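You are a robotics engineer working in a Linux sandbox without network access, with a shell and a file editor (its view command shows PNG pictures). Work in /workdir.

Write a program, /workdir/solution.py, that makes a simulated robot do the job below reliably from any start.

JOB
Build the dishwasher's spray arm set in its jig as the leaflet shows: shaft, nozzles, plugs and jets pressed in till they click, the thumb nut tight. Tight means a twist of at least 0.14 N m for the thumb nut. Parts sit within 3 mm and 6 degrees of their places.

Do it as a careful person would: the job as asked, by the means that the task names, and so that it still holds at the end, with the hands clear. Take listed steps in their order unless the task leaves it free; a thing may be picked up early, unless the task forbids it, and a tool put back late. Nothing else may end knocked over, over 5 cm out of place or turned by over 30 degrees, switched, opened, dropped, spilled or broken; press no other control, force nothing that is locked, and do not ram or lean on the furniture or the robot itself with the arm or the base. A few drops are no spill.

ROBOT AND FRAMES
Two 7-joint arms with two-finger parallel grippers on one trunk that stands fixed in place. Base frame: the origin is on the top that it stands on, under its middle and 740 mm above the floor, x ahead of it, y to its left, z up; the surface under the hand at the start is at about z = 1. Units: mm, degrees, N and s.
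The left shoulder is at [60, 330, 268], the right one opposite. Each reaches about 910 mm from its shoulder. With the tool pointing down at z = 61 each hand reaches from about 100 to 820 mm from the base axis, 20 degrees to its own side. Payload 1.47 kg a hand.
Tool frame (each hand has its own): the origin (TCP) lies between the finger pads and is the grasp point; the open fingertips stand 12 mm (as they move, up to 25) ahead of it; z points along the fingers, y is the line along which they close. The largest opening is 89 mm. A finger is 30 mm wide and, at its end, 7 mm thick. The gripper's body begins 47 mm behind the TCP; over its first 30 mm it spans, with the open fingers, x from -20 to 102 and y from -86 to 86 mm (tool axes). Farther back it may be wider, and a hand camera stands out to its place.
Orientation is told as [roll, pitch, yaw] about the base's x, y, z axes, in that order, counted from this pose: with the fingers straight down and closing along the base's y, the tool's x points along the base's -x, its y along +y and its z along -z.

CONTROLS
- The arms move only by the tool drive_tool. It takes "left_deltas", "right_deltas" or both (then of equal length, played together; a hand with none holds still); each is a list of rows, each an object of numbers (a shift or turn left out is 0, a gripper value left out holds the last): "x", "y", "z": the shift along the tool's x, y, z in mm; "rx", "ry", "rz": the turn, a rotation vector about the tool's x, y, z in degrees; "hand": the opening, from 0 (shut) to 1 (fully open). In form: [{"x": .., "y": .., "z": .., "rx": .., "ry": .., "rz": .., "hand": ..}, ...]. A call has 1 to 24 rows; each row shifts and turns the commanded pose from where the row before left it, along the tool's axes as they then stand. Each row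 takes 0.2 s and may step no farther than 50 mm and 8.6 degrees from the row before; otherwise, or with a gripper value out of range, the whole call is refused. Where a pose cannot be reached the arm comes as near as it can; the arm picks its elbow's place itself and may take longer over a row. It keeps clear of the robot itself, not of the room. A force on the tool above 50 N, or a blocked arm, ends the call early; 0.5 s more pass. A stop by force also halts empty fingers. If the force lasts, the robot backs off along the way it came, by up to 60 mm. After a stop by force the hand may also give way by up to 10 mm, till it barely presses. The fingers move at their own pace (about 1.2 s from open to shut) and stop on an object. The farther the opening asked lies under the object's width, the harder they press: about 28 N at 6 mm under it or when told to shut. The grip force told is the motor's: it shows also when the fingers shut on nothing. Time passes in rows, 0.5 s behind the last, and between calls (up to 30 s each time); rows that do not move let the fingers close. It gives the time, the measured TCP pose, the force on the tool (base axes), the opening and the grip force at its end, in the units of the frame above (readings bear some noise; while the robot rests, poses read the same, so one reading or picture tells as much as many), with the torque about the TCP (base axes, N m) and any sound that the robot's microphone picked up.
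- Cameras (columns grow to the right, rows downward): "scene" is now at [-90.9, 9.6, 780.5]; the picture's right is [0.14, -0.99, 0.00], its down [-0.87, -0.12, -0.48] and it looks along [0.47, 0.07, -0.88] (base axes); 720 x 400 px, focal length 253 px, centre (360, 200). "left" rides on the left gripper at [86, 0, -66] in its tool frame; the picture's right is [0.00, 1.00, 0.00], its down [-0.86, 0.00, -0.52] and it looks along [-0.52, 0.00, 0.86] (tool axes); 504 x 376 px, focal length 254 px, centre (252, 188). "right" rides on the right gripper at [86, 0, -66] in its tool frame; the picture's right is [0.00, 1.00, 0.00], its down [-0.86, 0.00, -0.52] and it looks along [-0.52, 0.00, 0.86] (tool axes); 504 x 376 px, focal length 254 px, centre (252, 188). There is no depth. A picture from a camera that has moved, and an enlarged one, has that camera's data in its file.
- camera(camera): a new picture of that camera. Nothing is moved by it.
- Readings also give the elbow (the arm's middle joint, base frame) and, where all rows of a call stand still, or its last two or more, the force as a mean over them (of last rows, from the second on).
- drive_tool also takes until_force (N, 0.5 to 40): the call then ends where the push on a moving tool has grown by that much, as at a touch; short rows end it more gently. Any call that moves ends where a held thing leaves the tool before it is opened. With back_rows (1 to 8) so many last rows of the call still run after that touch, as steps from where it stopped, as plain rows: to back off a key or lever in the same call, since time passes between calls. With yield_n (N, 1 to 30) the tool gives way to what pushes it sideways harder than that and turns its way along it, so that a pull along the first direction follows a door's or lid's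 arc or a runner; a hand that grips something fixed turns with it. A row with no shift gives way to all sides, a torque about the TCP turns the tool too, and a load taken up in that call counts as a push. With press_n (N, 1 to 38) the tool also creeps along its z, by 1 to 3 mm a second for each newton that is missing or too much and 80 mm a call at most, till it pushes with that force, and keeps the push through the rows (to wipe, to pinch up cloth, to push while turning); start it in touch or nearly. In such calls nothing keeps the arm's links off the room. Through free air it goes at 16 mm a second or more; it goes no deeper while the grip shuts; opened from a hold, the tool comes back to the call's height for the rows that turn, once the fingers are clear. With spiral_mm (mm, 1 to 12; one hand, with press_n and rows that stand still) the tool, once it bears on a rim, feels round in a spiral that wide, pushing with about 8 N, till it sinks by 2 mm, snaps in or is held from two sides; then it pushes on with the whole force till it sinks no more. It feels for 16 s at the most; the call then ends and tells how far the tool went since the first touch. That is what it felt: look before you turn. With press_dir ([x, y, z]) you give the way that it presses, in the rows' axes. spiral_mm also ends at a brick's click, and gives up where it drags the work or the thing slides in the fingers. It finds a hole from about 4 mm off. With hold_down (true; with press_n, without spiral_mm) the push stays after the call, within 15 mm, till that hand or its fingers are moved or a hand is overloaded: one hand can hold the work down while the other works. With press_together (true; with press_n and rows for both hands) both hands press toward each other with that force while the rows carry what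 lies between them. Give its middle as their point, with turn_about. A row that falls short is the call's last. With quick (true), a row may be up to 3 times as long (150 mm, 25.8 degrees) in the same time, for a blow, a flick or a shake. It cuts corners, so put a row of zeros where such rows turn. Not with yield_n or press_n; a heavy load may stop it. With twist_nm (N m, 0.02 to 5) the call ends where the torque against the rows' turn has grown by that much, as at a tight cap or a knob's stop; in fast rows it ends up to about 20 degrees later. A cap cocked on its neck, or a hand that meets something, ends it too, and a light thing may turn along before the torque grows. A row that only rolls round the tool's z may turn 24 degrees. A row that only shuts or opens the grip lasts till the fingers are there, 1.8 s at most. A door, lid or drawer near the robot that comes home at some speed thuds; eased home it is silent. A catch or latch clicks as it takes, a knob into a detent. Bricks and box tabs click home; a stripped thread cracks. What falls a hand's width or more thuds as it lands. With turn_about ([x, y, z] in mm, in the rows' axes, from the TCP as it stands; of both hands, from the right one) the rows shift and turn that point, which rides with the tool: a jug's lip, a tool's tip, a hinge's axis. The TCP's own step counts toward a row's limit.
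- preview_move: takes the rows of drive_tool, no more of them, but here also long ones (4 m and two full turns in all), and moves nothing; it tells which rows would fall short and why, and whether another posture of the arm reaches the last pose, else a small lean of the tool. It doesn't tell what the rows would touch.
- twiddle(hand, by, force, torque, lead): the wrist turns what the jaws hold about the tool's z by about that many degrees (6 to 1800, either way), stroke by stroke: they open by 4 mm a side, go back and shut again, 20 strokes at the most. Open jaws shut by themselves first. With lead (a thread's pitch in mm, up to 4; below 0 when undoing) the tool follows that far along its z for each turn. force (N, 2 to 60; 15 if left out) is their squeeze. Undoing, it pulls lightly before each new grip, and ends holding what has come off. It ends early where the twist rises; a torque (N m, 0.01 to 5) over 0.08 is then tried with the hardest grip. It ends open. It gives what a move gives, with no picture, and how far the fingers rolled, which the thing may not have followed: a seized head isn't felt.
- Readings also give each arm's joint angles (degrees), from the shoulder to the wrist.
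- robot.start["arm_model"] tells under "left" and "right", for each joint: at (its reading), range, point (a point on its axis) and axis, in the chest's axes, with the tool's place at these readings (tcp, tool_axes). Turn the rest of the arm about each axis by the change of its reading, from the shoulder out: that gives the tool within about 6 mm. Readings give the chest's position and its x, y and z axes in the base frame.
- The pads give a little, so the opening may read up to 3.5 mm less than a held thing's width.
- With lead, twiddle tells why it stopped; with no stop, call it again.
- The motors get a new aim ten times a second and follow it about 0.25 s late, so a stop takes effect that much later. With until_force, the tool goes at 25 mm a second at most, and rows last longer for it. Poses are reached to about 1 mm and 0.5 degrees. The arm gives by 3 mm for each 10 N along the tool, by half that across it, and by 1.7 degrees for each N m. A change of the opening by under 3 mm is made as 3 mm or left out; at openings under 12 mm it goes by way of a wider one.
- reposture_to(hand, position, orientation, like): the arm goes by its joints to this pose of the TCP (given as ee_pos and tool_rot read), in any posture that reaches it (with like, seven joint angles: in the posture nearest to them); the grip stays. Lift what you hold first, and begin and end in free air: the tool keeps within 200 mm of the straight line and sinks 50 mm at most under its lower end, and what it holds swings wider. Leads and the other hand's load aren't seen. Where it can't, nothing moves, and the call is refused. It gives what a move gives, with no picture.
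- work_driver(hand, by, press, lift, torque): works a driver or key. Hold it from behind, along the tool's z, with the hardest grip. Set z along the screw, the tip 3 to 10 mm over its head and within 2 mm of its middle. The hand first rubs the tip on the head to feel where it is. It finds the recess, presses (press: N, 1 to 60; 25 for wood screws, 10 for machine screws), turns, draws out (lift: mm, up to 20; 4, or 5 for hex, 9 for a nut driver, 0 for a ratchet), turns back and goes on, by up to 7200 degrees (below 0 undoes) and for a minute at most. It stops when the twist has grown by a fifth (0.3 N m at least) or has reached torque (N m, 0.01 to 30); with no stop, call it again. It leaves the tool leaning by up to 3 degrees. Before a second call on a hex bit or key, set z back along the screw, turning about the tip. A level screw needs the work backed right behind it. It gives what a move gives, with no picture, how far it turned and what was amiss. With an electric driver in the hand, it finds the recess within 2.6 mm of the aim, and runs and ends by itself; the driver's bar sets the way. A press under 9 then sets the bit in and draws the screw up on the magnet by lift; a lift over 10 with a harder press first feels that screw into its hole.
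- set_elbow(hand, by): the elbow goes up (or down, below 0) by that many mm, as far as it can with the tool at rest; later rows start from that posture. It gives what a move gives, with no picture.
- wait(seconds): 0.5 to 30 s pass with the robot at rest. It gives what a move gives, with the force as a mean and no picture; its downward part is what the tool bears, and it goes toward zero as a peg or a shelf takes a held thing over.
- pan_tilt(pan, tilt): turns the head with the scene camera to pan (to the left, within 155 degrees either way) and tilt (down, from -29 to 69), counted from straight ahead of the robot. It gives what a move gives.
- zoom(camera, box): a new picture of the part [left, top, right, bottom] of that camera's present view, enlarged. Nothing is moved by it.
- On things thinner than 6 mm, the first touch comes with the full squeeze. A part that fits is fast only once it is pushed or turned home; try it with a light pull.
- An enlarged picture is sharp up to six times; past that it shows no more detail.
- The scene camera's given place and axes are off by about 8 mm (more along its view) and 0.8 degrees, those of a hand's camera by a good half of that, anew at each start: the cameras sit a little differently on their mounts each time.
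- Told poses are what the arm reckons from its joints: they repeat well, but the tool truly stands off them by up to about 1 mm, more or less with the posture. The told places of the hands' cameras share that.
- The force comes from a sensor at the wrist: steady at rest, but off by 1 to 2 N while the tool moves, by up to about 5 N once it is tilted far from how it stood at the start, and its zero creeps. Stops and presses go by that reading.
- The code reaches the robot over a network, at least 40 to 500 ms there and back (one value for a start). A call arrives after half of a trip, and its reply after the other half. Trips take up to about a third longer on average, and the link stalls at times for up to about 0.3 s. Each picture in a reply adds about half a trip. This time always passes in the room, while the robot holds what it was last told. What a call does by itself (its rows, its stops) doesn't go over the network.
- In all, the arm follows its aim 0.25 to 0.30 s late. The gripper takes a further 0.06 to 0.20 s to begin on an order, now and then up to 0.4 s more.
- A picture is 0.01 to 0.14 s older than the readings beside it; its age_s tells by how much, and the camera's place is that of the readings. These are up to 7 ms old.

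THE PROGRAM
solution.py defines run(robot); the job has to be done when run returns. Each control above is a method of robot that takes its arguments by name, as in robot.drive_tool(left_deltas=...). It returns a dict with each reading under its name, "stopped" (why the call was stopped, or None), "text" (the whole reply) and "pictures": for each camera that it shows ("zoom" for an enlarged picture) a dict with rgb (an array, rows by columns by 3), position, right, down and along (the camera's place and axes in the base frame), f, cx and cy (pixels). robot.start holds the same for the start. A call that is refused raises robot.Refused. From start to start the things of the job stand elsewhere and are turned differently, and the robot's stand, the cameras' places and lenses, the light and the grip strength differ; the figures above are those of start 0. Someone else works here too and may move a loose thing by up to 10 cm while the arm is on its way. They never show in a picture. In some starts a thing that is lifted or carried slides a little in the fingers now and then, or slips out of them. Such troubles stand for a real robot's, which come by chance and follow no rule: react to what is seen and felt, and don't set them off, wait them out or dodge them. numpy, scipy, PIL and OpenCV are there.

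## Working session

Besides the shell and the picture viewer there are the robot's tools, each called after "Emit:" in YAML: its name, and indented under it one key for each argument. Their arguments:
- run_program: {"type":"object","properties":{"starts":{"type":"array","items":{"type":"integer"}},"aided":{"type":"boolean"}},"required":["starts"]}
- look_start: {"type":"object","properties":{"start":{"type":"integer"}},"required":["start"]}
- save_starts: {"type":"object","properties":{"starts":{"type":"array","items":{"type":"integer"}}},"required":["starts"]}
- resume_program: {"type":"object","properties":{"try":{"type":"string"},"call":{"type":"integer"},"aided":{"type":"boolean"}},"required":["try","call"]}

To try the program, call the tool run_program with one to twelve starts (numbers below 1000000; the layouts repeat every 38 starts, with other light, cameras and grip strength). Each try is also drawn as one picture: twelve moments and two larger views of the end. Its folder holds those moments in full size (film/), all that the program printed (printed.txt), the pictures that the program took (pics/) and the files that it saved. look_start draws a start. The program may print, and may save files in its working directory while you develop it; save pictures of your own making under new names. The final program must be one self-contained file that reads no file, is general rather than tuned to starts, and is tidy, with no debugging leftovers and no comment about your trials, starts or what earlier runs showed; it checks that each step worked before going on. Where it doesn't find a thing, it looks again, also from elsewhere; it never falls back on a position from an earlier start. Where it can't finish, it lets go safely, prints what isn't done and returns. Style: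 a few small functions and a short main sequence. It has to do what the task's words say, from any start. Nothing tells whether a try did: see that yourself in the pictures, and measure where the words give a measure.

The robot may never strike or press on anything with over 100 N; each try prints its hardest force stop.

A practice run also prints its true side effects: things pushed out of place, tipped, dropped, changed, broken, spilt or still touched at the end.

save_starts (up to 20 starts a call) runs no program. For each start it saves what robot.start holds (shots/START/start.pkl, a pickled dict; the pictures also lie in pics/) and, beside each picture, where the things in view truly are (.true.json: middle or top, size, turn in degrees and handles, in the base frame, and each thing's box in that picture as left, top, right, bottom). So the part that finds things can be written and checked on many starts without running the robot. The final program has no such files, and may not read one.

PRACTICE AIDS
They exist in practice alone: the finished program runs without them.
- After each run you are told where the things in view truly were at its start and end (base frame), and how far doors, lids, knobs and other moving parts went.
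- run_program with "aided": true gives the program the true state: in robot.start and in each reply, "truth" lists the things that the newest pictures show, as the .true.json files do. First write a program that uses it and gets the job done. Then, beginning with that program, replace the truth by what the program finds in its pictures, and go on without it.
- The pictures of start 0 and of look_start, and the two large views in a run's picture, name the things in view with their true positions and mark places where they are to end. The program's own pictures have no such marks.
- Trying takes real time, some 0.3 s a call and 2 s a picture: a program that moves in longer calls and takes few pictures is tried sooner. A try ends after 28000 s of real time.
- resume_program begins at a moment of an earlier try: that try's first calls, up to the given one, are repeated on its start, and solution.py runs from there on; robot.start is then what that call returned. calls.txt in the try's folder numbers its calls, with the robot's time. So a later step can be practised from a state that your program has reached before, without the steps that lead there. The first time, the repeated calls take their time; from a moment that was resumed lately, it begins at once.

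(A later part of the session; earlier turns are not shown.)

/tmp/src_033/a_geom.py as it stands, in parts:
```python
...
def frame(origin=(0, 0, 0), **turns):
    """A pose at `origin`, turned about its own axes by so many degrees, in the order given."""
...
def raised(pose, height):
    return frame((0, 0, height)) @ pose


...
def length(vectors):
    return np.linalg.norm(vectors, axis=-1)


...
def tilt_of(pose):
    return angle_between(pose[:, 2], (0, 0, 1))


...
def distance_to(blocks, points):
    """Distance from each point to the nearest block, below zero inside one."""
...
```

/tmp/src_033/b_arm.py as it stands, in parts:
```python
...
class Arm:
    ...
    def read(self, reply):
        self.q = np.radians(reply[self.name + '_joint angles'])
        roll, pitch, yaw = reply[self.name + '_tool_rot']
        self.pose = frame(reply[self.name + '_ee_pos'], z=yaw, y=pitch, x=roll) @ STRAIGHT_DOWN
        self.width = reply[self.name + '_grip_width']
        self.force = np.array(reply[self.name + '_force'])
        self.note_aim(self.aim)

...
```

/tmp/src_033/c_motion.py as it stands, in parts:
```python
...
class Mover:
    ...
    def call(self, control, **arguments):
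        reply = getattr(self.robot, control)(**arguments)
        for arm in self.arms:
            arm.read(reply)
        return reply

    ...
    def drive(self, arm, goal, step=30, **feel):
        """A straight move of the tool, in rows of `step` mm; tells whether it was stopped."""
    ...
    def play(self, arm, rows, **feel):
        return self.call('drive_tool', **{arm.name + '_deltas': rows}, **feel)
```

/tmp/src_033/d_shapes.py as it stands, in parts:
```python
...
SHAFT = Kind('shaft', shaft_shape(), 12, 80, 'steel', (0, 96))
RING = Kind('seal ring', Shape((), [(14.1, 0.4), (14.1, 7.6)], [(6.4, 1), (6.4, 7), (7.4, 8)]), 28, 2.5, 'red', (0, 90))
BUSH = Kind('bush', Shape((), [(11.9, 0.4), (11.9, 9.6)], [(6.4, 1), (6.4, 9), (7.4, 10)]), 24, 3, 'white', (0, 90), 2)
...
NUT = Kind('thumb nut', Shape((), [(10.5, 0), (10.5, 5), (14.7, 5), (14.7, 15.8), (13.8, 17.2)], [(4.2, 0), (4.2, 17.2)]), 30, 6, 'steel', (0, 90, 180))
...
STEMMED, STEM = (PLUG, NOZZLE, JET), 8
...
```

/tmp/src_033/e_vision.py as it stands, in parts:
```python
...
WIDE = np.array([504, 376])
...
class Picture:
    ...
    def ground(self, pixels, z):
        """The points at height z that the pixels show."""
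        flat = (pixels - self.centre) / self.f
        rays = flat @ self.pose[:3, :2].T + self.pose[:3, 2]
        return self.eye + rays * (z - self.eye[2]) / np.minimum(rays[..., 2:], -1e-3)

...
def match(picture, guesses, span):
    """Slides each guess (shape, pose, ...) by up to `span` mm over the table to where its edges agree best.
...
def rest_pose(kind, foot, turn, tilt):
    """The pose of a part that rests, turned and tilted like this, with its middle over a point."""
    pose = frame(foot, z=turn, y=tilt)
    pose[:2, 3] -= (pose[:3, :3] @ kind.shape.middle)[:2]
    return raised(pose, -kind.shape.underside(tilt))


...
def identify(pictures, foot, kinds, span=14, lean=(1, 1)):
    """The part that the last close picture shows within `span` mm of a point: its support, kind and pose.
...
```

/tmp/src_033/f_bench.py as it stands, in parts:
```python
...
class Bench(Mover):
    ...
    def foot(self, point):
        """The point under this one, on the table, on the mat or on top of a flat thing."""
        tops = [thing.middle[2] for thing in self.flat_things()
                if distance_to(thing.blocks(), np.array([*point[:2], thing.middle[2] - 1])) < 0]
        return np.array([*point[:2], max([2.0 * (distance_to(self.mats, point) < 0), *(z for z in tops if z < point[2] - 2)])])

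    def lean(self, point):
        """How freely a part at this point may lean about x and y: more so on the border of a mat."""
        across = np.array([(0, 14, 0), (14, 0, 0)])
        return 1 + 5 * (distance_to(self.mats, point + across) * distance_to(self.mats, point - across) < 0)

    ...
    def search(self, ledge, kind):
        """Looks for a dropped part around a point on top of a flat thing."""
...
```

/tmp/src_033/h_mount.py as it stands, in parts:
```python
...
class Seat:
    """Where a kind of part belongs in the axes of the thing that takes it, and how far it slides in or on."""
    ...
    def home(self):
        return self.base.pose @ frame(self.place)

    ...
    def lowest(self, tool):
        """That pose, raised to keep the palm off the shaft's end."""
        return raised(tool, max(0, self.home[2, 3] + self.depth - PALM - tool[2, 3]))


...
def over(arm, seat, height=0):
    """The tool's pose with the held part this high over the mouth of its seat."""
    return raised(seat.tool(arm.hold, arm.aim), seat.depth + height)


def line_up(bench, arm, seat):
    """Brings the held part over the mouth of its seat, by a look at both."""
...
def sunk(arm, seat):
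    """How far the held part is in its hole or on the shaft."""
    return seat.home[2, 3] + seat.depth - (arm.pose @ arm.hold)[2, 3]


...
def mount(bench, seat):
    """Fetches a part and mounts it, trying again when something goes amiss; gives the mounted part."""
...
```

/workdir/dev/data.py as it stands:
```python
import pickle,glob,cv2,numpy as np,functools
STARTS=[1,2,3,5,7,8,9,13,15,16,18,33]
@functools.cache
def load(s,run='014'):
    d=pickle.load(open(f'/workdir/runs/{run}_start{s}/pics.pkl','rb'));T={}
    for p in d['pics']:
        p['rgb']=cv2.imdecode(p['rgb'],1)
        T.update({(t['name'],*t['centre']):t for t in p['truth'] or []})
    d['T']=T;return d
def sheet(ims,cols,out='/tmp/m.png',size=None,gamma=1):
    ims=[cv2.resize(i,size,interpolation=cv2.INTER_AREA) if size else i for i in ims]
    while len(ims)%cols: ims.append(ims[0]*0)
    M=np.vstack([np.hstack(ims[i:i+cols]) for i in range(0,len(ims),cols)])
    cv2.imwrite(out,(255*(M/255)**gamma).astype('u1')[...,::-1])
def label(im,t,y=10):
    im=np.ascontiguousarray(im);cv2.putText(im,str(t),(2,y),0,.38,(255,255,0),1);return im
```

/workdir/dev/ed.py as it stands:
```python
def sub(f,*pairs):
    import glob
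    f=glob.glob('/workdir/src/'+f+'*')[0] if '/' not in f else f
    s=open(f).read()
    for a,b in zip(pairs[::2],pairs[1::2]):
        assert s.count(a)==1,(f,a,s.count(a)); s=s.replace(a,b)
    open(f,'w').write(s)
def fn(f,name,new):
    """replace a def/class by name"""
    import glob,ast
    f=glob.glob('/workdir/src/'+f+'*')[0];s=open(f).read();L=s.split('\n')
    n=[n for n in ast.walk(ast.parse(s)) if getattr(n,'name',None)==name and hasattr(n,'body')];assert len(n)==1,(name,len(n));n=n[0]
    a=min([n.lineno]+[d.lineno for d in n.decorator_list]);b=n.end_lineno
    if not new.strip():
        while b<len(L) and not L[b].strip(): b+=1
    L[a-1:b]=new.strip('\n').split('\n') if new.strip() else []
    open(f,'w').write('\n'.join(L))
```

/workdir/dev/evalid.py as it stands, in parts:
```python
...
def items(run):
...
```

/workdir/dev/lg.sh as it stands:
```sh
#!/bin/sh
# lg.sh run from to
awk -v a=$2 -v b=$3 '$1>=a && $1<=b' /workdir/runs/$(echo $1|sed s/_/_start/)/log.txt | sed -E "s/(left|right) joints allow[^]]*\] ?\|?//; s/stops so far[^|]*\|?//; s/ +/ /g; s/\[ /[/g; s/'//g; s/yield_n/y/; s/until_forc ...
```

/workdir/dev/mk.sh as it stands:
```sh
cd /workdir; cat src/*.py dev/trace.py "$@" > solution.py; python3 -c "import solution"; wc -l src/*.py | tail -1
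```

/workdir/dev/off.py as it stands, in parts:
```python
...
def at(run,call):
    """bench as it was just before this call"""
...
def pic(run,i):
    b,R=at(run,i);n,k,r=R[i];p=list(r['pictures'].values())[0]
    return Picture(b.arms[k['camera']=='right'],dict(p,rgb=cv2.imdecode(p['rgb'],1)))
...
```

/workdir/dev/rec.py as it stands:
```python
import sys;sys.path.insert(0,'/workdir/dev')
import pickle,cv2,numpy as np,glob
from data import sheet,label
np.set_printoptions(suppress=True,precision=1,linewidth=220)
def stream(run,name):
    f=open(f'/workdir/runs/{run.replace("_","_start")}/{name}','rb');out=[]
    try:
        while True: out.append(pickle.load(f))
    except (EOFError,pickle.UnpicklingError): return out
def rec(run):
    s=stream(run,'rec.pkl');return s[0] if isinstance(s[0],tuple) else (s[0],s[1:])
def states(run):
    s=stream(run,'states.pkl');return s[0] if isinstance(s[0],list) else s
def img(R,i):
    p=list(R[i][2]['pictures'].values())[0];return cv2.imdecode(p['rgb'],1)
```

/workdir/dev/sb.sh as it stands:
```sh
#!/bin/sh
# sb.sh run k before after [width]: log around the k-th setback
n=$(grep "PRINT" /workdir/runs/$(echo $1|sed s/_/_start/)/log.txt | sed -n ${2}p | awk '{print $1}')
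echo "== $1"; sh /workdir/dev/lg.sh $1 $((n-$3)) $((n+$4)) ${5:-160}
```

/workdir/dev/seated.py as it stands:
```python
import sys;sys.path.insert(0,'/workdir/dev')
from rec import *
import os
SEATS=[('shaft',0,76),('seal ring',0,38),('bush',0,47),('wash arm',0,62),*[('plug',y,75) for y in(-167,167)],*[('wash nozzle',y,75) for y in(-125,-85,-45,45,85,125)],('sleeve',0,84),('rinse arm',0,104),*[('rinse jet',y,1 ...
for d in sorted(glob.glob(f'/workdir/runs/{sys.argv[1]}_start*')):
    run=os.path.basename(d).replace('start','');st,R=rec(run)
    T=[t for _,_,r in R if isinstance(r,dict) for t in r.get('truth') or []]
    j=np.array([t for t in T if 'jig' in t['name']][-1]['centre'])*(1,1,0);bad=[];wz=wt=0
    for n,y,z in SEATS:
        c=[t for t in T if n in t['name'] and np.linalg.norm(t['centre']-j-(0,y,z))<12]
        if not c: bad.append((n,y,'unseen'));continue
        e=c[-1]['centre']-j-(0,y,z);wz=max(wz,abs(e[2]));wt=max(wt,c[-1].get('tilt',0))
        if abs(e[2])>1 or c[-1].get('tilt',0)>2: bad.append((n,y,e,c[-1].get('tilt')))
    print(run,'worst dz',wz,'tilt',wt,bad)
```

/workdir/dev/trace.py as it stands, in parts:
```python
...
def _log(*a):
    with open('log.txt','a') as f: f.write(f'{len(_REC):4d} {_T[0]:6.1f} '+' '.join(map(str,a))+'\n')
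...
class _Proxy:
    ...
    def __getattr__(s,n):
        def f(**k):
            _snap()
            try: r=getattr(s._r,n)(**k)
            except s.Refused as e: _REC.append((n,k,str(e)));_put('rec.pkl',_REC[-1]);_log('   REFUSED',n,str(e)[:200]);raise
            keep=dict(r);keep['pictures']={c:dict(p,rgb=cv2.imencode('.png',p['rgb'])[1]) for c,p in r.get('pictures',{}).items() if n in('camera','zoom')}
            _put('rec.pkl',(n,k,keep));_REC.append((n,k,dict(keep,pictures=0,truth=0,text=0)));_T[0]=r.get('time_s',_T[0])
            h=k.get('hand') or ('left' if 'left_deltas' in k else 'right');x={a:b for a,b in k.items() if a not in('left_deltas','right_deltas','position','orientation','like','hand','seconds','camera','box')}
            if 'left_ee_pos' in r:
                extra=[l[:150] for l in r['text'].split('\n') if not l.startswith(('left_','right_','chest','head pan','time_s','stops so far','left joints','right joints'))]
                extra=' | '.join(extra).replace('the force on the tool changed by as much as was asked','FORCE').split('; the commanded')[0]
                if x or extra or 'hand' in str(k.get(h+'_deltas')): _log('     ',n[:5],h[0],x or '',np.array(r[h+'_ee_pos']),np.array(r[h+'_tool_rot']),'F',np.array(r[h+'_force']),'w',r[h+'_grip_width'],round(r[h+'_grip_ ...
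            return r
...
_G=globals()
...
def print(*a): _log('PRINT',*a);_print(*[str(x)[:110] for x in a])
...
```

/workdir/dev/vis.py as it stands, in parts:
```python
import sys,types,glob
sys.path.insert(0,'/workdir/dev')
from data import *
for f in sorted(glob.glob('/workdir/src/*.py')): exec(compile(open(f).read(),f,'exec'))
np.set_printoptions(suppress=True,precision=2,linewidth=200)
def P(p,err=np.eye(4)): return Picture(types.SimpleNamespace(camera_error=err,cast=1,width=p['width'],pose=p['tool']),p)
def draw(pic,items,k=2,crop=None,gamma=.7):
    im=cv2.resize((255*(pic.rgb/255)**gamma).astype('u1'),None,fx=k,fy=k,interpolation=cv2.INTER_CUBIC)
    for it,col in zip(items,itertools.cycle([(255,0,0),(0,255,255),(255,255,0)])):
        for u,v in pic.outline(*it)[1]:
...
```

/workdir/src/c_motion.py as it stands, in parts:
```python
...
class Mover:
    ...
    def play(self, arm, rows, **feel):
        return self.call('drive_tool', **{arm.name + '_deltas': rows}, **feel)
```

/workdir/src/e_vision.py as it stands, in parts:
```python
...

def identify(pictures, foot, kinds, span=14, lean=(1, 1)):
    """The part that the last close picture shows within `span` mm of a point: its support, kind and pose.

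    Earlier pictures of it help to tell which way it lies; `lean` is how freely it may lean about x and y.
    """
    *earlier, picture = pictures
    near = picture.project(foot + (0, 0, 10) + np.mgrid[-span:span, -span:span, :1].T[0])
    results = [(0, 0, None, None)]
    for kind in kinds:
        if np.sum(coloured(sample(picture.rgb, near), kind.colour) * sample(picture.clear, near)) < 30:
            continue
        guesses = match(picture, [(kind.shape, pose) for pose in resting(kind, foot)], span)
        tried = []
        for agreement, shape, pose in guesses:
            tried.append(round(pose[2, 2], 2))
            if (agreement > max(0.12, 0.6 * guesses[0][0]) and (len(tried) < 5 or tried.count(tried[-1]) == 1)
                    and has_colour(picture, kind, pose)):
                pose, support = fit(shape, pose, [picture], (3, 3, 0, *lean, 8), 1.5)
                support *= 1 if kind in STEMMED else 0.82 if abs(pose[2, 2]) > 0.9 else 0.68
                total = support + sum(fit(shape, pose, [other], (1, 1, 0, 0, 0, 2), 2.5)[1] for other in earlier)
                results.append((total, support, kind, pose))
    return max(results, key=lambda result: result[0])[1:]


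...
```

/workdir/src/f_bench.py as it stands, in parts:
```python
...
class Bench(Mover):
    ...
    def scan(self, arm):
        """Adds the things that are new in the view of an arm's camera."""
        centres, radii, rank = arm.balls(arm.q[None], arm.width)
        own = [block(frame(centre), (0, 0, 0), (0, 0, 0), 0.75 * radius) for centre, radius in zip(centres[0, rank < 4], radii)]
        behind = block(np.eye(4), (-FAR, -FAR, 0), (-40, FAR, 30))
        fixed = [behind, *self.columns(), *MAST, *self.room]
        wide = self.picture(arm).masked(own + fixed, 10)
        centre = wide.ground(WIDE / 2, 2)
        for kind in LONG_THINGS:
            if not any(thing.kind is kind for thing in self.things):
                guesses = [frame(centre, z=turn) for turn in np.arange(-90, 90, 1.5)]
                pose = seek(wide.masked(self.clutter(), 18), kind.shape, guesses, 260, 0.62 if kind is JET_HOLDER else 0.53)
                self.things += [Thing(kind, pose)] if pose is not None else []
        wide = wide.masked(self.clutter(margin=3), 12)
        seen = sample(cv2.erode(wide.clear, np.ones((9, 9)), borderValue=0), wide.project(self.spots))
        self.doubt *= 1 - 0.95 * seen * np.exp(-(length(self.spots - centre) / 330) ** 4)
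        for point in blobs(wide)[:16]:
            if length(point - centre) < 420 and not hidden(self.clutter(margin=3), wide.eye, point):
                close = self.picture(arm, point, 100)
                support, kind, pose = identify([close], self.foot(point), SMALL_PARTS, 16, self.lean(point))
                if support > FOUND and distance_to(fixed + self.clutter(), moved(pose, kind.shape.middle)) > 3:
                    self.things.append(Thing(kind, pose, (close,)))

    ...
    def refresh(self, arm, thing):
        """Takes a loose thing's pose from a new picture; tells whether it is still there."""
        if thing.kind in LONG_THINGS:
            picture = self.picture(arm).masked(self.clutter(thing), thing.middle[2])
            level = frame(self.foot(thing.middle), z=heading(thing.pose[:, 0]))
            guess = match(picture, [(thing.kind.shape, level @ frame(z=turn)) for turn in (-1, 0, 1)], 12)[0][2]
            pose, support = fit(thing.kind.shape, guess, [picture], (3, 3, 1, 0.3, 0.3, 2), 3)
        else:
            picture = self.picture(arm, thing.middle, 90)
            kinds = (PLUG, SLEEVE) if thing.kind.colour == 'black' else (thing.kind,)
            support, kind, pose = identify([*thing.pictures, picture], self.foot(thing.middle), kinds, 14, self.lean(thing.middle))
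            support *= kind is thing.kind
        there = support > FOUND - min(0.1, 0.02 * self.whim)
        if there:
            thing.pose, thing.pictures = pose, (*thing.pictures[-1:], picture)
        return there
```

View /tmp/m.png

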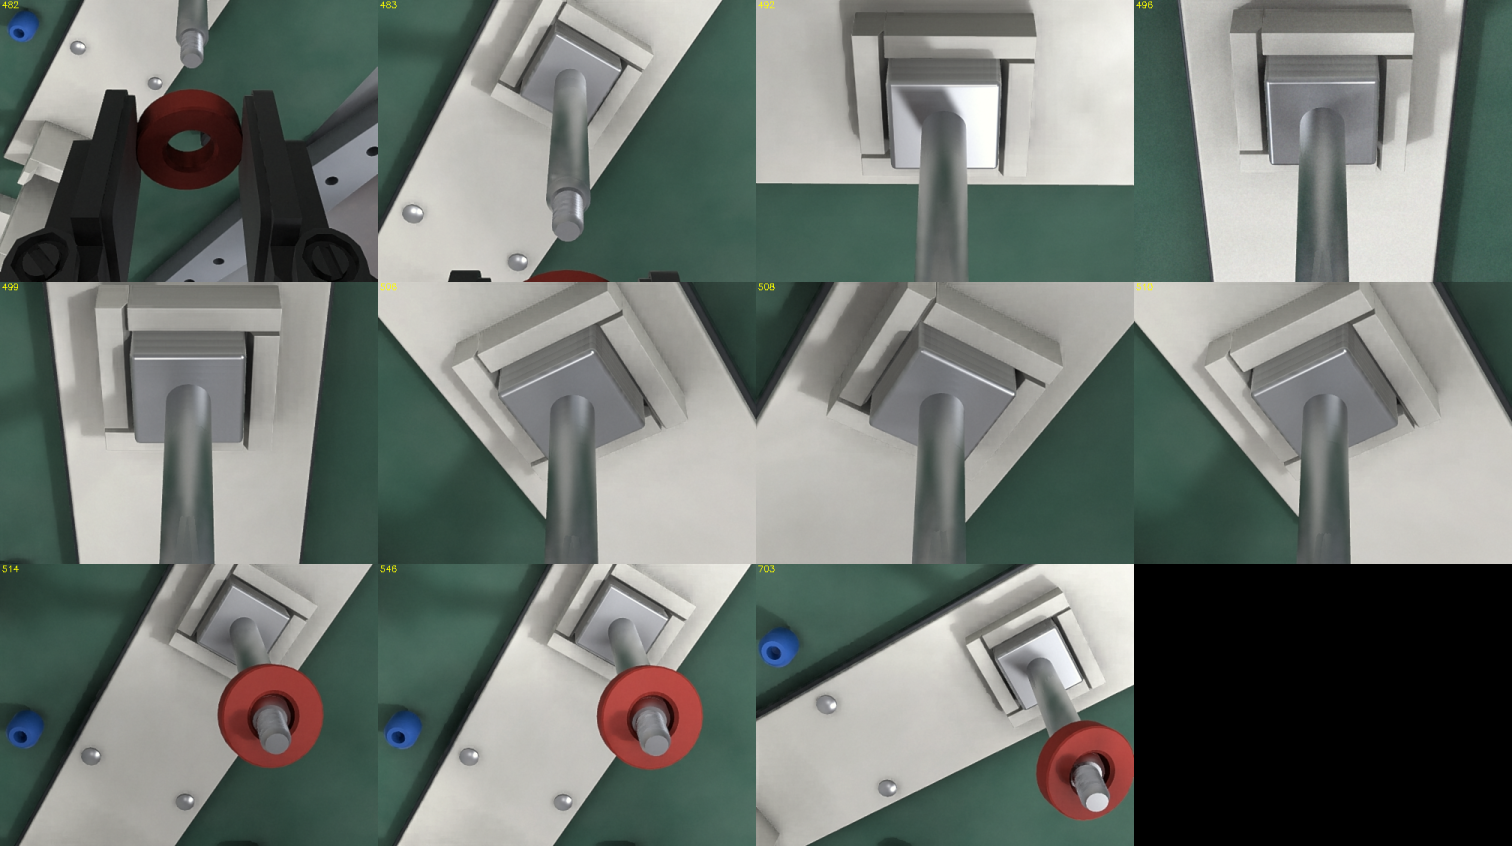

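```bash
cd /workdir && cat > dev/slides.py <<'E'
import sys;sys.path.insert(0,'/workdir/dev')
from rec import *
import os,re,collections
cnt=collections.Counter()
for d in sorted(glob.glob(f'/workdir/runs/{sys.argv[1]}_start*')):
    run=os.path.basename(d).replace('start','')
    if run=='031_11': continue
    st,R=rec(run);kind=None
    for l in open(d+'/log.txt'):
        m=re.search(r'MOUNT ([a-z ]+) \(.*, ([\d.]+)\)',l)
        if m: kind,zz=m[1],float(m[2])
        m=re.match(r'\s*(\d+) .* home \[([^]]*)\]',l)
        if m and kind in('seal ring','bush','sleeve','wash arm','rinse arm'):
            i=int(m[1]);home=np.array(m[2].split(),float);out=[];mouth=home[2]+123-zz
            while R[i][0]=='drive_tool':
                n,k,r=R[i];h='left' if 'left_deltas' in k else 'right'
                if 'hand' in k[h+'_deltas'][0]: break
                p=np.array(r[h+'_ee_pos']);s=mouth-p[2]
                out.append(f"{(p-home)[:2]}{s:.1f}{'!' if r['stopped'] else ''}{'@' if 'spiral_mm' in k else ''}");i+=1
            cnt[kind,'stuck' if s<18 else 'ok']+=1
            if s<18 or len(out)>3: print(run,kind,zz,*out[1:])
print(sorted(cnt.items()))
E
python3 dev/slides.py "03[123]" | sed -E 's/ +/ /g; s/\[ /[/g'; sh dev/lg.sh 033_52 0 450 170 | grep "STOCK\|SEARCH\|shaft\|cal" | grep -v "SEARCH" | head -20
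```

```text
031_10 seal ring 20.0 [-0.4 -0.4]16.0! [-0.2 -0.6]16.3!
031_12 seal ring 20.0 [0. 0.2]15.7! [0.1 0.4]16.2!
031_12 bush 28.0 [0. -0.3]16.1! [0. -0.3]16.7!
031_14 seal ring 20.0 [0.2 0.2]2.8! [-2.1 2.1]75.2!@ [-1.9 2.3]72.4
031_17 sleeve 58.0 [-0.5 -0.2]17.3! [-0.6 -0.4]17.7!
031_19 seal ring 20.0 [0.7 -0.3]2.1! [-1.8 0.3]73.2!@ [-1.9 0.3]70.5
031_19 bush 28.0 [0.4 0. ]15.5! [0.5 0. ]15.8!
031_20 seal ring 20.0 [-0.4 0.6]16.2! [0.1 0.2]16.1!
031_20 sleeve 58.0 [0. 0.1]14.4! [0.6 0.2]14.6!
031_3 seal ring 20.0 [-0.9 0.1]16.8! [-0.5 -0.5]17.6!
032_14 seal ring 20.0 [-0.5 0.6]16.1! [-0.4 0.5]15.9!
032_44 bush 28.0 [-1.6 -0.8]17.1! [-1.4 -1.1]17.2!
032_51 seal ring 20.0 [-0.1 0.2]16.2! [-0.2 0.2]16.3!
033_40 bush 28.0 [0. 0.]16.5! [-0.1 0.1]17.2!
033_52 seal ring 20.0 [0.4 -1.1]15.4! [0.7 -1.4]15.9!
033_65 seal ring 20.0 [0.1 0.2]17.4! [0.1 0.3]17.9!
033_70 seal ring 20.0 [-0.2 0.2]16.2! [0.1 0.1]16.3!
033_70 bush 28.0 [-0.9 0.2]17.0! [-1.1 0.3]17.2!
[(('bush', 'ok'), 63), (('bush', 'stuck'), 5), (('rinse arm', 'ok'), 34), (('seal ring', 'ok'), 26), (('seal ring', 'stuck'), 9), (('sleeve', 'ok'), 32), (('sleeve', 'stuck'), 2), (('wash arm', 'ok'), 34)]
 0 0.0 cal left 0.97 [2.5 1.4 -2.4] r[-0. -0. -0.1] [98.5 99.5 102. ]
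 0 0.0 cal right 0.94 [0.2 -0.9 -7.2] r[0. 0. -0.2] [98.8 100.4 100.8]
 6 11.4 STOCK
 177 366.0 STOCK
 343 672.8 STOCK
 398 768.8 scan left [436. -85. 239.] pics 2 shaft[559 -348 15]t0
 439 841.4 MOUNT shaft (0.0, 0.0, 14.0)
 443 849.3 refresh right False shaft[559 -348 15]t0 [0. 0. 0.]
 446 854.2 refresh right True shaft[558 -347 15]t1 [-0.7 0.4 0. ]
```

```bash
cd /workdir && ls dev; cat > /tmp/e.py <<'E'
exec(open('dev/ed.py').read())
sub('e_','span=14, lean=(1, 1)):','span=14, slope=(0, 0)):',
 "which way it lies; `lean` is how freely it may lean about x and y.\n","which way it lies.\n",
 "(3, 3, 0, *lean, 8), 1.5)","(3, 3, 0, *1 + 4 * np.abs(slope), 8), 1.5)",'resting(kind, foot)], span)','resting(kind, foot, slope)], span)')
fn('e_','resting','''
def resting(kind, foot, slope):
    """The poses in which a part can come to rest over a point; on a thing with holes it may stand or lean in one."""
    holes = kind in STEMMED and foot[2] > 15
    for tilt in (*kind.rests, 30) if holes else kind.rests:
        turns = range(0, 360, 12) if tilt % 180 else [0]
        for turn in range(0, 360 if tilt else 90, 5) if kind is SHAFT else turns:
            yield raised(rest_pose(kind, foot, turn, tilt), -STEM * (holes and not tilt))
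            if any(slope) and not tilt:
                yield frame((*foot[:2], 1.5), x=6 * slope[0], y=6 * slope[1], z=turn)
''')
fn('f_','lean','''
    def slope(self, point):
        """Which way a part at this point may lean about x and about y, standing on the border of a mat."""
        across = np.array([(0, 17, 0), (-17, 0, 0)])
        return 1 * (distance_to(self.mats, point + across) < 0) - (distance_to(self.mats, point - across) < 0)
''')
sub('f_','self.lean(point)','self.slope(point)','self.lean(thing.middle)','self.slope(thing.middle)')
E
python3 /tmp/e.py; cat > /tmp/c9.py <<'E'
exec(open('dev/off.py').read())
run='033_52';st,R=rec(run);pt=np.array([559,-347,12.]);ims=[]
for i in range(450):
    if R[i][0]=='zoom':
        p=pic(run,i);c=p.ground(WIDE/2,12)
        if length(c-pt)<30:
            b,_=at(run,i);o=[]
            for sl in ((0,0),b.slope(c)):
                s,k,pose=identify([p],b.foot(c),[SHAFT],16,sl);o.append(f'{s:.2f} t{tilt_of(pose):.0f}' if s else '-')
            print(i,c,sl,*o);ims.append(label(draw(p,[(SHAFT.shape,pose)] if s else [],1),f'{i} {o}'))
sheet(ims[:12],4,size=(378,282))
E
python3 /tmp/c9.py
```

```text
aims.py
alltruth.py
ba.pkl
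ba.py
base0.py
cal.pkl
data.py
ed.py
evalaim.py
evalfalse.py
evalhold.py
evalid.py
evalseek.py
fake.py
kin0.py
lg.sh
man0.py
meas.py
mk.sh
off.py
plates.pkl
presses.py
rec.py
sb.sh
seated.py
slides.py
st0.py
survey0.py
survey1.py
trace.py
truth.py
vis.py
43 [ 556.6 -344.3   12. ] [0 1] 0.36 t1 0.61 t5
209 [ 556.6 -344.2   12. ] [0 1] 0.45 t0 0.55 t5
259 [ 560.  -348.8   12. ] [0 1] 0.34 t95 0.53 t5
280 [ 555.  -333.8   12. ] [0 1] 0.37 t0 0.61 t6
282 [ 560.1 -350.4   12. ] [0 1] 0.35 t0 0.62 t6
367 [ 573.9 -370.2   12. ] [0 0] 0.19 t94 0.19 t94
368 [ 564.8 -357.5   12. ] [0 0] 0.33 t0 0.33 t0
397 [ 550.1 -347.8   12. ] [0 1] 0.48 t0 0.66 t5
442 [ 558.7 -345.9   12. ] [0 1] 0.27 t1 0.59 t5
445 [ 560.4 -346.2   12. ] [0 1] 0.63 t1 0.64 t2
```

View /tmp/m.png

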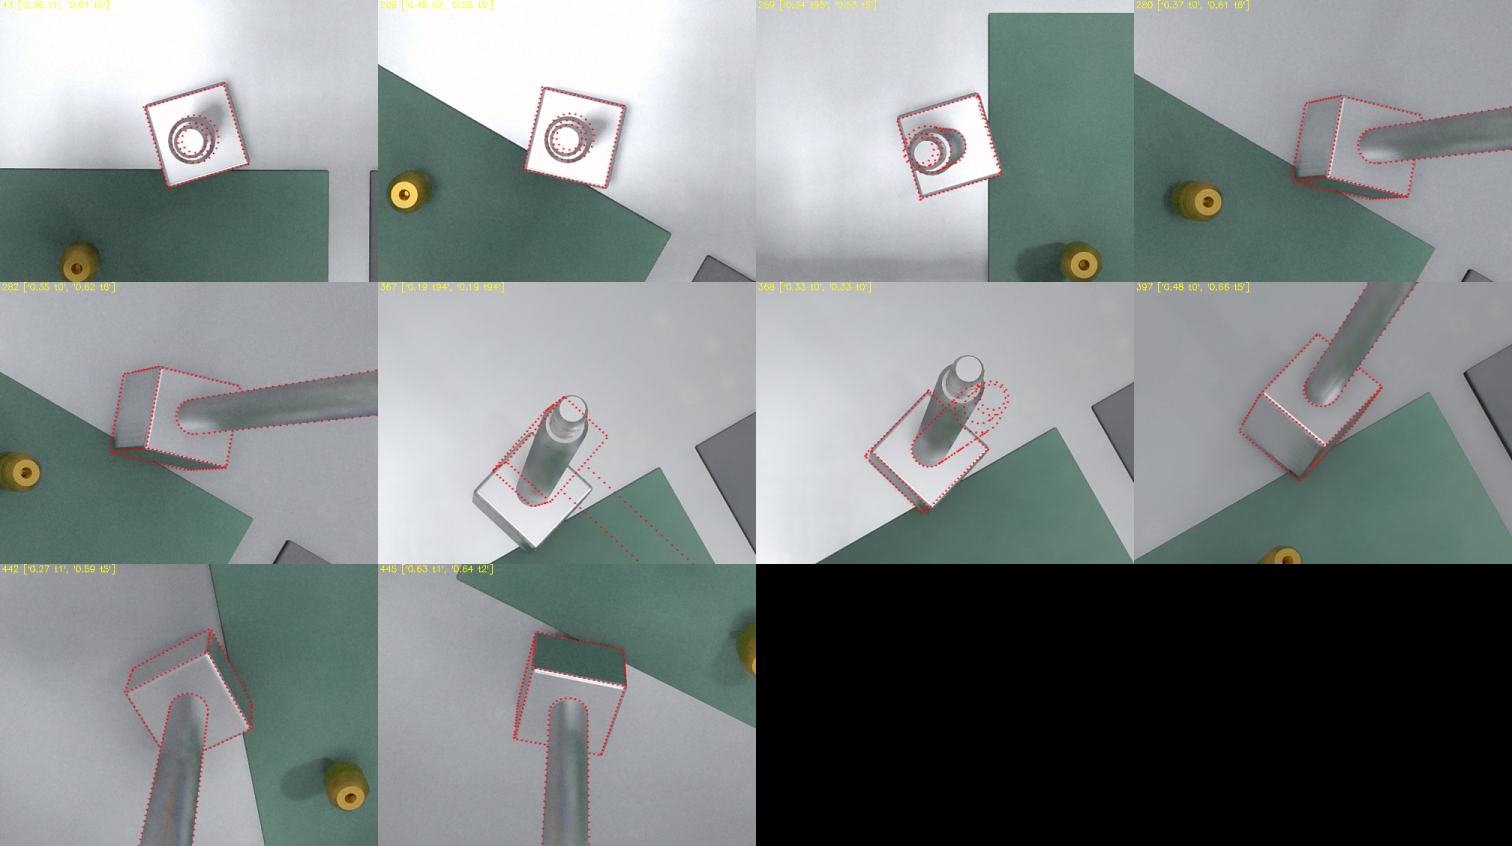

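```bash
cd /workdir && cat > /tmp/e.py <<'E'
exec(open('dev/ed.py').read())
fn('h_','slide_on','''
def slide_on(bench, arm, seat):
    """Lowers the held part onto the shaft, feeling round where it bears on the end or the shoulder; tells whether it went on."""
    way, enough, spirals = (6, 2.5, (4,)) if seat.kind is NUT else (24, 19.5, (4, 3))
    bench.drive(arm, over(arm, seat, 3), 2, until_force=6)
    bench.drive(arm, over(arm, seat, -way), 0.7, yield_n=1, until_force=7)
    for spiral in spirals:
        if sunk(arm, seat) < enough:
            bench.play(arm, [{'z': 0}] * 3, press_n=9, spiral_mm=spiral)
    if sunk(arm, seat) > enough and seat.kind is not NUT:
        bench.drive(arm, seat.lowest(raised(arm.aim, sunk(arm, seat) - seat.depth)), 3, yield_n=2, until_force=8)
    return sunk(arm, seat) > enough
''')
E
python3 /tmp/e.py; cat > /tmp/x_slide.py <<'E'


def build(bench):
    shaft = mount(bench, Seat(SHAFT, bench.jig, (0, 0, 14), 12))
    real=slide_on
    def test(bench,arm,seat):
        for j in range(4):
            hold=arm.hold;a=np.radians(45+100*j);arm.hold=frame((1.2*np.cos(a),1.2*np.sin(a),0))@hold
            n=len(_REC);ok=real(bench,arm,seat)
            tl=lambda r:[t.get('tilt',0) for t in r.get('truth') or [] if seat.kind.name in t['name'] and t['centre'][2]>30]
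            _log('TEST',seat.kind.name,ok,*[f"{seat.home[2,3]+seat.depth-x[2][arm.name+'_ee_pos'][2]+hold[2,3]:.1f}{'@' if 'spiral_mm' in x[1] else ''}" for x in _REC[n+1:]],tl(bench.call('wait',seconds=.5)))
            arm.hold=hold
            bench.drive(arm,raised(arm.pose,sunk(arm,seat)+8),4,yield_n=2)
            line_up(bench,arm,seat)
        return real(bench,arm,seat)
    _G['slide_on']=test
    for kind,h in((RING,20),(BUSH,28)): mount(bench, Seat(kind, shaft, (0, 0, h), SHAFT.shape.height - h))
E
sh dev/mk.sh /tmp/x_slide.py
```

```text
 1590 total
```

Emit:
run_program:
  starts: [52,70,51,12,20]
  aided: true

```text
start 52: the program ran to its end; ended at 444 s after 223 calls; force stops 0; side effects: none; picture: runs/034_start52/film.png
truly, at the start (base frame, mm): seal ring middle [198.0, -177.0, 5.0], turned 36.0 degrees; bearing bush middle [120.0, -98.0, 5.0], turned 105.0 degrees; bearing bush middle [258.0, -157.0, 7.0], turned -80.0 degrees; spacer sleeve middle [323.0, -242.0, 14.0], turned 25.0 degrees; wash arm middle [192.0, 183.0, 11.0], turned 80.0 degrees; rinse arm middle [494.0, 33.0, 10.0], turned -96.0 degrees; arm shaft middle [563.0, -345.0, 63.0], turned -163.0 degrees; flush plug middle [386.0, 471.0, 11.0], turned 139.0 degrees; flush plug middle [283.0, 148.0, 13.0], turned -102.0 degrees; wash nozzle middle [295.0, 467.0, 11.0], turned -128.0 degrees; wash nozzle middle [433.0, 132.0, 13.0], turned -8.0 degrees; wash nozzle middle [329.0, 279.0, 13.0], turned -4.0 degrees; wash nozzle middle [601.0, 274.0, 11.0], turned 46.0 degrees; wash nozzle middle [298.0, 503.0, 11.0], turned -92.0 degrees; wash nozzle middle [504.0, 340.0, 13.0], turned 165.0 degrees; rinse jet middle [513.0, -305.0, 13.0], turned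 44.0 degrees
truly, at the end (base frame, mm): seal ring middle [369.0, 30.0, 38.0], turned 80.0 degrees; bearing bush middle [120.0, -98.0, 5.0], turned 105.0 degrees; bearing bush middle [369.0, 30.0, 47.0], turned -22.0 degrees; spacer sleeve middle [323.0, -242.0, 14.0], turned 25.0 degrees; wash arm middle [192.0, 183.0, 11.0], turned 80.0 degrees; rinse arm middle [494.0, 33.0, 10.0], turned -96.0 degrees; arm shaft middle [369.0, 30.0, 76.0], turned -91.0 degrees; flush plug middle [386.0, 471.0, 11.0], turned 139.0 degrees; flush plug middle [283.0, 148.0, 13.0], turned -102.0 degrees; wash nozzle middle [295.0, 467.0, 11.0], turned -128.0 degrees; wash nozzle middle [433.0, 132.0, 13.0], turned -8.0 degrees; wash nozzle middle [329.0, 279.0, 13.0], turned -4.0 degrees; wash nozzle middle [601.0, 274.0, 11.0], turned 46.0 degrees; wash nozzle middle [298.0, 503.0, 11.0], turned -92.0 degrees; wash nozzle middle [504.0, 340.0, 13.0], turned 165.0 degrees; rinse jet middle [513.0, -305.0, 13.0], turned 44.0 degrees
real 895 cpu 95 MB 291

start 70: the program ran to its end; ended at 430 s after 227 calls; force stops 0; side effects: none; picture: runs/034_start70/film.png
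truly, at the start (base frame, mm): seal ring middle [622.0, -42.0, 4.0], turned 172.0 degrees; bearing bush middle [203.0, 285.0, 6.0], turned 129.0 degrees; bearing bush middle [248.0, 6.0, 7.0], turned 84.0 degrees; spacer sleeve middle [151.0, 157.0, 12.0], turned 73.0 degrees; wash arm middle [261.0, 230.0, 12.0], turned -90.0 degrees; rinse arm middle [460.0, 205.0, 10.0], turned -93.0 degrees; arm shaft middle [128.0, 103.0, 62.0], turned -103.0 degrees; flush plug middle [590.0, 542.0, 11.0], turned -174.0 degrees; flush plug middle [297.0, 631.0, 13.0], turned 19.0 degrees; wash nozzle middle [150.0, 409.0, 11.0], turned 60.0 degrees; wash nozzle middle [376.0, 641.0, 13.0], turned -142.0 degrees; wash nozzle middle [146.0, 571.0, 11.0], turned 6.0 degrees; wash nozzle middle [244.0, 537.0, 13.0], turned 160.0 degrees; wash nozzle middle [219.0, 489.0, 13.0], turned 66.0 degrees; rinse jet middle [347.0, -57.0, 13.0], turned 9.0 degrees; rinse jet middle [509.0, -55.0, 13.0], turned -2.0 degrees
truly, at the end (base frame, mm): seal ring middle [369.0, 230.0, 38.0], turned -127.0 degrees; bearing bush middle [370.0, 230.0, 47.0], turned 106.0 degrees; bearing bush middle [248.0, 6.0, 7.0], turned 84.0 degrees; spacer sleeve middle [151.0, 157.0, 12.0], turned 73.0 degrees; wash arm middle [261.0, 230.0, 12.0], turned -90.0 degrees; rinse arm middle [460.0, 205.0, 10.0], turned -93.0 degrees; arm shaft middle [369.0, 230.0, 76.0], turned -91.0 degrees; flush plug middle [297.0, 631.0, 13.0], turned 19.0 degrees; wash nozzle middle [376.0, 641.0, 13.0], turned -142.0 degrees; wash nozzle middle [146.0, 571.0, 11.0], turned 6.0 degrees; wash nozzle middle [244.0, 537.0, 13.0], turned 160.0 degrees; wash nozzle middle [219.0, 489.0, 13.0], turned 66.0 degrees;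 rinse jet middle [347.0, -57.0, 13.0], turned 9.0 degrees; rinse jet middle [227.0, -173.0, 13.0], turned 66.0 degrees; thumb nut middle [508.0, -130.0, 11.0], turned -94.0 degrees
real 877 cpu 91 MB 292

start 51: the program ran to its end; ended at 438 s after 224 calls; force stops 0; side effects: none; picture: runs/034_start51/film.png
truly, at the start (base frame, mm): seal ring middle [120.0, -187.0, 4.0], turned 14.0 degrees; bearing bush middle [416.0, -406.0, 7.0], turned 74.0 degrees; bearing bush middle [275.0, -284.0, 7.0], turned -77.0 degrees; spacer sleeve middle [108.0, -70.0, 12.0], turned 80.0 degrees; wash arm middle [227.0, 50.0, 12.0], turned -88.0 degrees; rinse arm middle [401.0, -4.0, 10.0], turned -88.0 degrees; arm shaft middle [229.0, -231.0, 64.0], turned 178.0 degrees; flush plug middle [201.0, 281.0, 13.0], turned -145.0 degrees; flush plug middle [562.0, 343.0, 11.0], turned -83.0 degrees; wash nozzle middle [474.0, 470.0, 11.0], turned -145.0 degrees; wash nozzle middle [511.0, 345.0, 8.0], turned 89.0 degrees; wash nozzle middle [480.0, 292.0, 13.0], turned 126.0 degrees; wash nozzle middle [442.0, 275.0, 13.0], turned 20.0 degrees; wash nozzle middle [560.0, 427.0, 11.0], turned 135.0 degrees; wash nozzle middle [148.0, 333.0, 11.0], turned -144.0 degrees; rinse jet middle [340.0, -255.0, 13.0], turned -126.0 degrees
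truly, at the end (base frame, mm): seal ring middle [319.0, 30.0, 38.0], turned 121.0 degrees; bearing bush middle [416.0, -406.0, 7.0], turned 74.0 degrees; bearing bush middle [320.0, 30.0, 47.0], turned -58.0 degrees; spacer sleeve middle [108.0, -70.0, 12.0], turned 80.0 degrees; wash arm middle [227.0, 50.0, 12.0], turned -88.0 degrees; rinse arm middle [401.0, -4.0, 10.0], turned -88.0 degrees; arm shaft middle [319.0, 30.0, 76.0], turned 179.0 degrees; flush plug middle [201.0, 281.0, 13.0], turned -145.0 degrees; flush plug middle [562.0, 343.0, 11.0], turned -83.0 degrees; wash nozzle middle [511.0, 345.0, 8.0], turned 89.0 degrees; wash nozzle middle [480.0, 292.0, 13.0], turned 126.0 degrees; wash nozzle middle [442.0, 275.0, 13.0], turned 20.0 degrees; wash nozzle middle [560.0, 427.0, 11.0], turned 135.0 degrees; thumb nut middle [209.0, -293.0, 11.0], turned -86.0 degrees
real 928 cpu 105 MB 282

start 12: the program ran to its end; ended at 479 s after 234 calls; force stops 0; side effects: none; picture: runs/034_start12/film.png
truly, at the start (base frame, mm): seal ring middle [595.0, -354.0, 4.0], turned -68.0 degrees; bearing bush middle [436.0, -364.0, 7.0], turned -18.0 degrees; bearing bush middle [500.0, -399.0, 7.0], turned 58.0 degrees; spacer sleeve middle [254.0, -133.0, 14.0], turned -98.0 degrees; wash arm middle [150.0, 20.0, 10.0], turned 103.0 degrees; rinse arm middle [496.0, -123.0, 10.0], turned 92.0 degrees; arm shaft middle [619.0, -430.0, 62.0], turned -17.0 degrees; flush plug middle [564.0, 260.0, 11.0], turned -113.0 degrees; flush plug middle [283.0, 48.0, 13.0], turned 155.0 degrees; wash nozzle middle [448.0, 40.0, 13.0], turned -99.0 degrees; wash nozzle middle [581.0, 158.0, 11.0], turned 178.0 degrees; wash nozzle middle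 [517.0, 239.0, 13.0], turned -81.0 degrees; wash nozzle middle [622.0, 206.0, 11.0], turned 135.0 degrees; rinse jet middle [556.0, -437.0, 11.0], turned -172.0 degrees; rinse jet middle [358.0, -353.0, 13.0], turned -115.0 degrees; thumb nut middle [290.0, -305.0, 11.0], turned -71.0 degrees
truly, at the end (base frame, mm): seal ring middle [369.0, -70.0, 38.0], turned 21.0 degrees; bearing bush middle [369.0, -70.0, 47.0], turned 39.0 degrees; spacer sleeve middle [254.0, -133.0, 14.0], turned -98.0 degrees; wash arm middle [150.0, 20.0, 10.0], turned 103.0 degrees; rinse arm middle [496.0, -123.0, 10.0], turned 92.0 degrees; arm shaft middle [370.0, -70.0, 76.0], turned 0.0 degrees; wash nozzle middle [158.0, 283.0, 11.0], turned 104.0 degrees; wash nozzle middle [229.0, 255.0, 13.0], turned 96.0 degrees; thumb nut middle [290.0, -305.0, 11.0], turned -71.0 degrees
real 921 cpu 102 MB 292

start 20: the program ran to its end; ended at 473 s after 234 calls; force stops 0; side effects: none; picture: runs/034_start20/film.png
truly, at the start (base frame, mm): seal ring middle [246.0, -171.0, 6.0], turned -12.0 degrees; bearing bush middle [497.0, -516.0, 7.0], turned 153.0 degrees; bearing bush middle [452.0, -393.0, 7.0], turned -108.0 degrees; spacer sleeve middle [674.0, -417.0, 12.0], turned 169.0 degrees; wash arm middle [153.0, -53.0, 10.0], turned 86.0 degrees; rinse arm middle [454.0, -55.0, 10.0], turned -90.0 degrees; arm shaft middle [243.0, -383.0, 64.0], turned 69.0 degrees; wash nozzle middle [503.0, 12.0, 13.0], turned -41.0 degrees; wash nozzle middle [503.0, 65.0, 13.0], turned 68.0 degrees; wash nozzle middle [518.0, 199.0, 13.0], turned 93.0 degrees; wash nozzle middle [529.0, 334.0, 13.0], turned -105.0 degrees; wash nozzle middle [491.0,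 339.0, 13.0], turned -165.0 degrees; wash nozzle middle [328.0, 336.0, 13.0], turned 141.0 degrees; rinse jet middle [520.0, -353.0, 13.0], turned 115.0 degrees; rinse jet middle [297.0, -354.0, 13.0], turned 53.0 degrees; rinse jet middle [494.0, -286.0, 13.0], turned 75.0 degrees
truly, at the end (base frame, mm): seal ring middle [370.0, -70.0, 38.0], turned 6.0 degrees; bearing bush middle [370.0, -70.0, 47.0], turned -66.0 degrees; spacer sleeve middle [674.0, -417.0, 12.0], turned 169.0 degrees; wash arm middle [153.0, -53.0, 10.0], turned 86.0 degrees; rinse arm middle [454.0, -55.0, 10.0], turned -90.0 degrees; arm shaft middle [370.0, -70.0, 76.0], turned 89.0 degrees; wash nozzle middle [518.0, 199.0, 13.0], turned 93.0 degrees; wash nozzle middle [529.0, 334.0, 13.0], turned -105.0 degrees; wash nozzle middle [491.0, 339.0, 13.0], turned -165.0 degrees; thumb nut middle [386.0, -393.0, 11.0], turned -43.0 degrees
real 901 cpu 105 MB 284
```

```bash
cd /workdir; for r in runs/034_*; do echo $r; grep "TEST\|PRINT\|MOUNT shaft" $r/log.txt | cut -c1-120; done
```

```text
runs/034_start12
  60  122.2 MOUNT shaft (0.0, 0.0, 14.0)
 121  242.7 TEST seal ring True 22.4 69.7 [1]
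 132  267.7 TEST seal ring True 14.8 73.5@ 70.3 [7]
 143  292.5 TEST seal ring True 15.5 73.1@ 69.9 [3]
 153  314.1 TEST seal ring True 24.1 68.3 [2]
 186  378.2 TEST bush True 23.2 69.7 [1]
 197  402.4 TEST bush True 14.7 74.0@ 70.9 [6]
 208  426.8 TEST bush True 16.2 73.9@ 70.9 [3]
 218  448.5 TEST bush True 23.6 70.8 [2]
runs/034_start20
  78  132.4 MOUNT shaft (0.0, 0.0, 14.0)
 122  232.9 TEST seal ring True 23.0 69.6 [1]
 133  257.9 TEST seal ring True 14.7 74.1@ 70.1 [4]
 144  283.6 TEST seal ring True 14.2 73.9@ 70.1 [2]
 154  305.7 TEST seal ring True 23.6 69.3 [1]
 187  371.0 TEST bush True 22.9 69.0 [1]
 198  395.4 TEST bush True 15.2 74.8@ 70.7 [4]
 209  419.4 TEST bush True 16.6 74.8@ 70.7 [5]
 219  441.6 TEST bush True 23.3 69.6 [3]
runs/034_start51
  65  117.8 MOUNT shaft (0.0, 0.0, 14.0)
 109  196.1 TEST seal ring True 14.2 73.4@ 69.7 [1]
 119  216.0 TEST seal ring True 22.9 70.4 [2]
 130  238.4 TEST seal ring True 23.8 69.5 [2]
 142  277.7 TEST seal ring True 16.3 73.3@ 73.2 [2]
 179  351.4 TEST bush True 23.0 68.7 [0]
 189  371.1 TEST bush True 23.2 69.8 [0]
 199  390.9 TEST bush True 23.2 69.5 [0]
 209  410.8 TEST bush True 23.2 69.2 [0]
runs/034_start52
  69  134.6 MOUNT shaft (0.0, 0.0, 14.0)
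 115  211.7 TEST seal ring True 22.5 71.2 [1]
 126  239.2 TEST seal ring True 16.3 73.4@ 70.0 [2]
 136  259.2 TEST seal ring True 23.0 69.8 [1]
 146  279.3 TEST seal ring True 23.8 69.6 [1]
 177  334.3 TEST bush True 22.6 68.7 [1]
 187  354.3 TEST bush True 23.7 69.5 [3]
 198  395.7 TEST bush True 17.2 74.2@ 74.2 [3]
 208  415.9 TEST bush True 23.7 69.9 [2]
runs/034_start70
  66  126.9 MOUNT shaft (0.0, 0.0, 14.0)
 116  218.6 TEST seal ring True 16.3 73.3@ 71.8 [1]
 127  241.0 TEST seal ring True 15.9 73.0@ 69.6 [1]
 137  261.1 TEST seal ring True 23.1 69.1 [1]
 147  281.0 TEST seal ring True 22.9 69.0 [1]
 181  340.2 TEST bush True 16.3 74.3@ 71.4 [1]
 192  362.6 TEST bush True 4.0 74.2@ 71.1 [1]
 202  382.5 TEST bush True 23.5 69.7 [2]
 212  402.4 TEST bush True 22.9 69.6 [1]
```

```bash
cd /workdir; sed -i "s/for t in T if 'jig' in t\['name'\]\]\[-1\]/for t in T if 'shaft' in t['name']][-1]/" dev/seated.py; python3 dev/seated.py 033 | sed "s/array//g; s/'//g" | cut -c1-200; sh dev/sb.sh 033_55 1 12 40 150 | grep -v "locate\|w 88.9"
```

```text
033_37 worst dz 0 tilt 1 []
033_40 worst dz 0 tilt 1 [(rinse jet, -165, unseen), (rinse jet, -75, unseen), (rinse jet, 75, unseen), (nut, 0, unseen)]
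033_43 worst dz 0 tilt 1 [(rinse jet, -165, unseen), (rinse jet, 75, unseen), (nut, 0, unseen)]
033_45 worst dz 0 tilt 2 [(rinse jet, -165, unseen), (rinse jet, -75, unseen), (nut, 0, unseen)]
033_46 worst dz 0 tilt 2 [(nut, 0, unseen)]
033_52 worst dz 0 tilt 0 [(seal ring, 0, unseen), (bush, 0, unseen), (wash arm, 0, unseen), (plug, -167, unseen), (plug, 167, unseen), (wash nozzle, -125, unseen), (wash nozzle, -85, unseen), (wash no
033_53 worst dz 0 tilt 1 [(rinse jet, -165, unseen), (rinse jet, 165, unseen), (nut, 0, unseen)]
033_55 worst dz 0 tilt 1 [(rinse jet, -165, unseen), (nut, 0, unseen)]
033_62 worst dz 0 tilt 2 [(rinse jet, -75, unseen), (rinse jet, 75, unseen), (nut, 0, unseen)]
033_65 worst dz 0 tilt 1 []
033_70 worst dz 0 tilt 0 [(rinse jet, -75, unseen), (rinse jet, 75, unseen), (rinse jet, 165, unseen), (nut, 0, unseen)]
033_89 worst dz 1.0 tilt 1 []
== 033_55
 182 398.1 refresh right True wash arm[212 181 22]t0 [3. -0.7 -0.2]
 184 402.8 drive r {uf: 8} [212.2 181.1 36.3] [-0.2 0. -89.5] F [0.1 0.5 0.6] w 64.2 0 
 185 404.9 drive r [212. 181.3 36.6] [-0.2 0.1 -89.5] F [0.1 0. 0.5] w 50.2 27 
 190 411.6 hold 0.21 [-1. 0. -0.1] r[-0. -3. -0.1] at [-1.6 0. 34.7]
 190 411.6 PRINT Setback: the wash arm sits askew in the fingers
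 190 411.6 PUTDOWN right wash arm 3
 194 426.7 drive r {uf: 3} [210.2 105.6 43.1] [0. 3.3 -89.5] F [-0.2 0.5 0.9] w 50.2 27 st 10: FORCE
 195 428.5 drive r [210.2 105.6 43.1] [0. 3.3 -89.5] F [0. 0.3 0.9] w 57.8 0 
 197 431.4 drive r [209.7 102.4 103.2] [0. 3.3 -89.5] F [0.6 0.1 0.4] w 63.5 0 
 200 433.9 refresh right True wash arm[210 106 22]t0 [0.1 0.1 -6.5]
 202 438.7 drive r {uf: 8} [210.4 105.9 36.6] [0.1 -0.2 -89.1] F [0.1 0.3 0.6] w 63.5 0 
 203 440.6 drive r [210.3 106. 36.6] [0.1 -0.2 -89.1] F [0. 0.7 0.5] w 50.2 27 
 205 444.7 repos r [211.3 110.1 227.3] [0.6 0.7 -89.1] F [0.1 0.1 1. ] w 14.4 1 heard: thud | stopped: the held thing left the tool
 205 444.7 PRINT Setback: the wash arm slipped out of the fingers
 212 456.7 is_in False 0.14 [-0. -0.1 6.5] r[-0.2 0. -0.1]
 212 456.7 COMEDOWN
 213 460.1 drive l [404.6 129.5 257.7] [-0.1 -8.9 149.9] F [-0.1 -0.1 -0.3] w 17.9 0 
 215 467.4 drive l {uf: 8} [322.3 178.4 96.1] [0. 0. -179.7] F [0. -0.3 -0.2] w 17.9 0 
 223 480.4 is_in False 0.12 [-0. 0. 0.4] r[0.1 0.1 0.1]
 223 480.4 PRINT Setback: the wash arm is not in its seat
 226 484.8 scan left [177. 86. 238.] pics 2 wash arm[213 114 22]t0
 228 496.6 drive r [212.3 -329.9 460.3] [0.1 -29.8 -180. ] F [0.1 0.3 0.2] w 63.5 0 
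```

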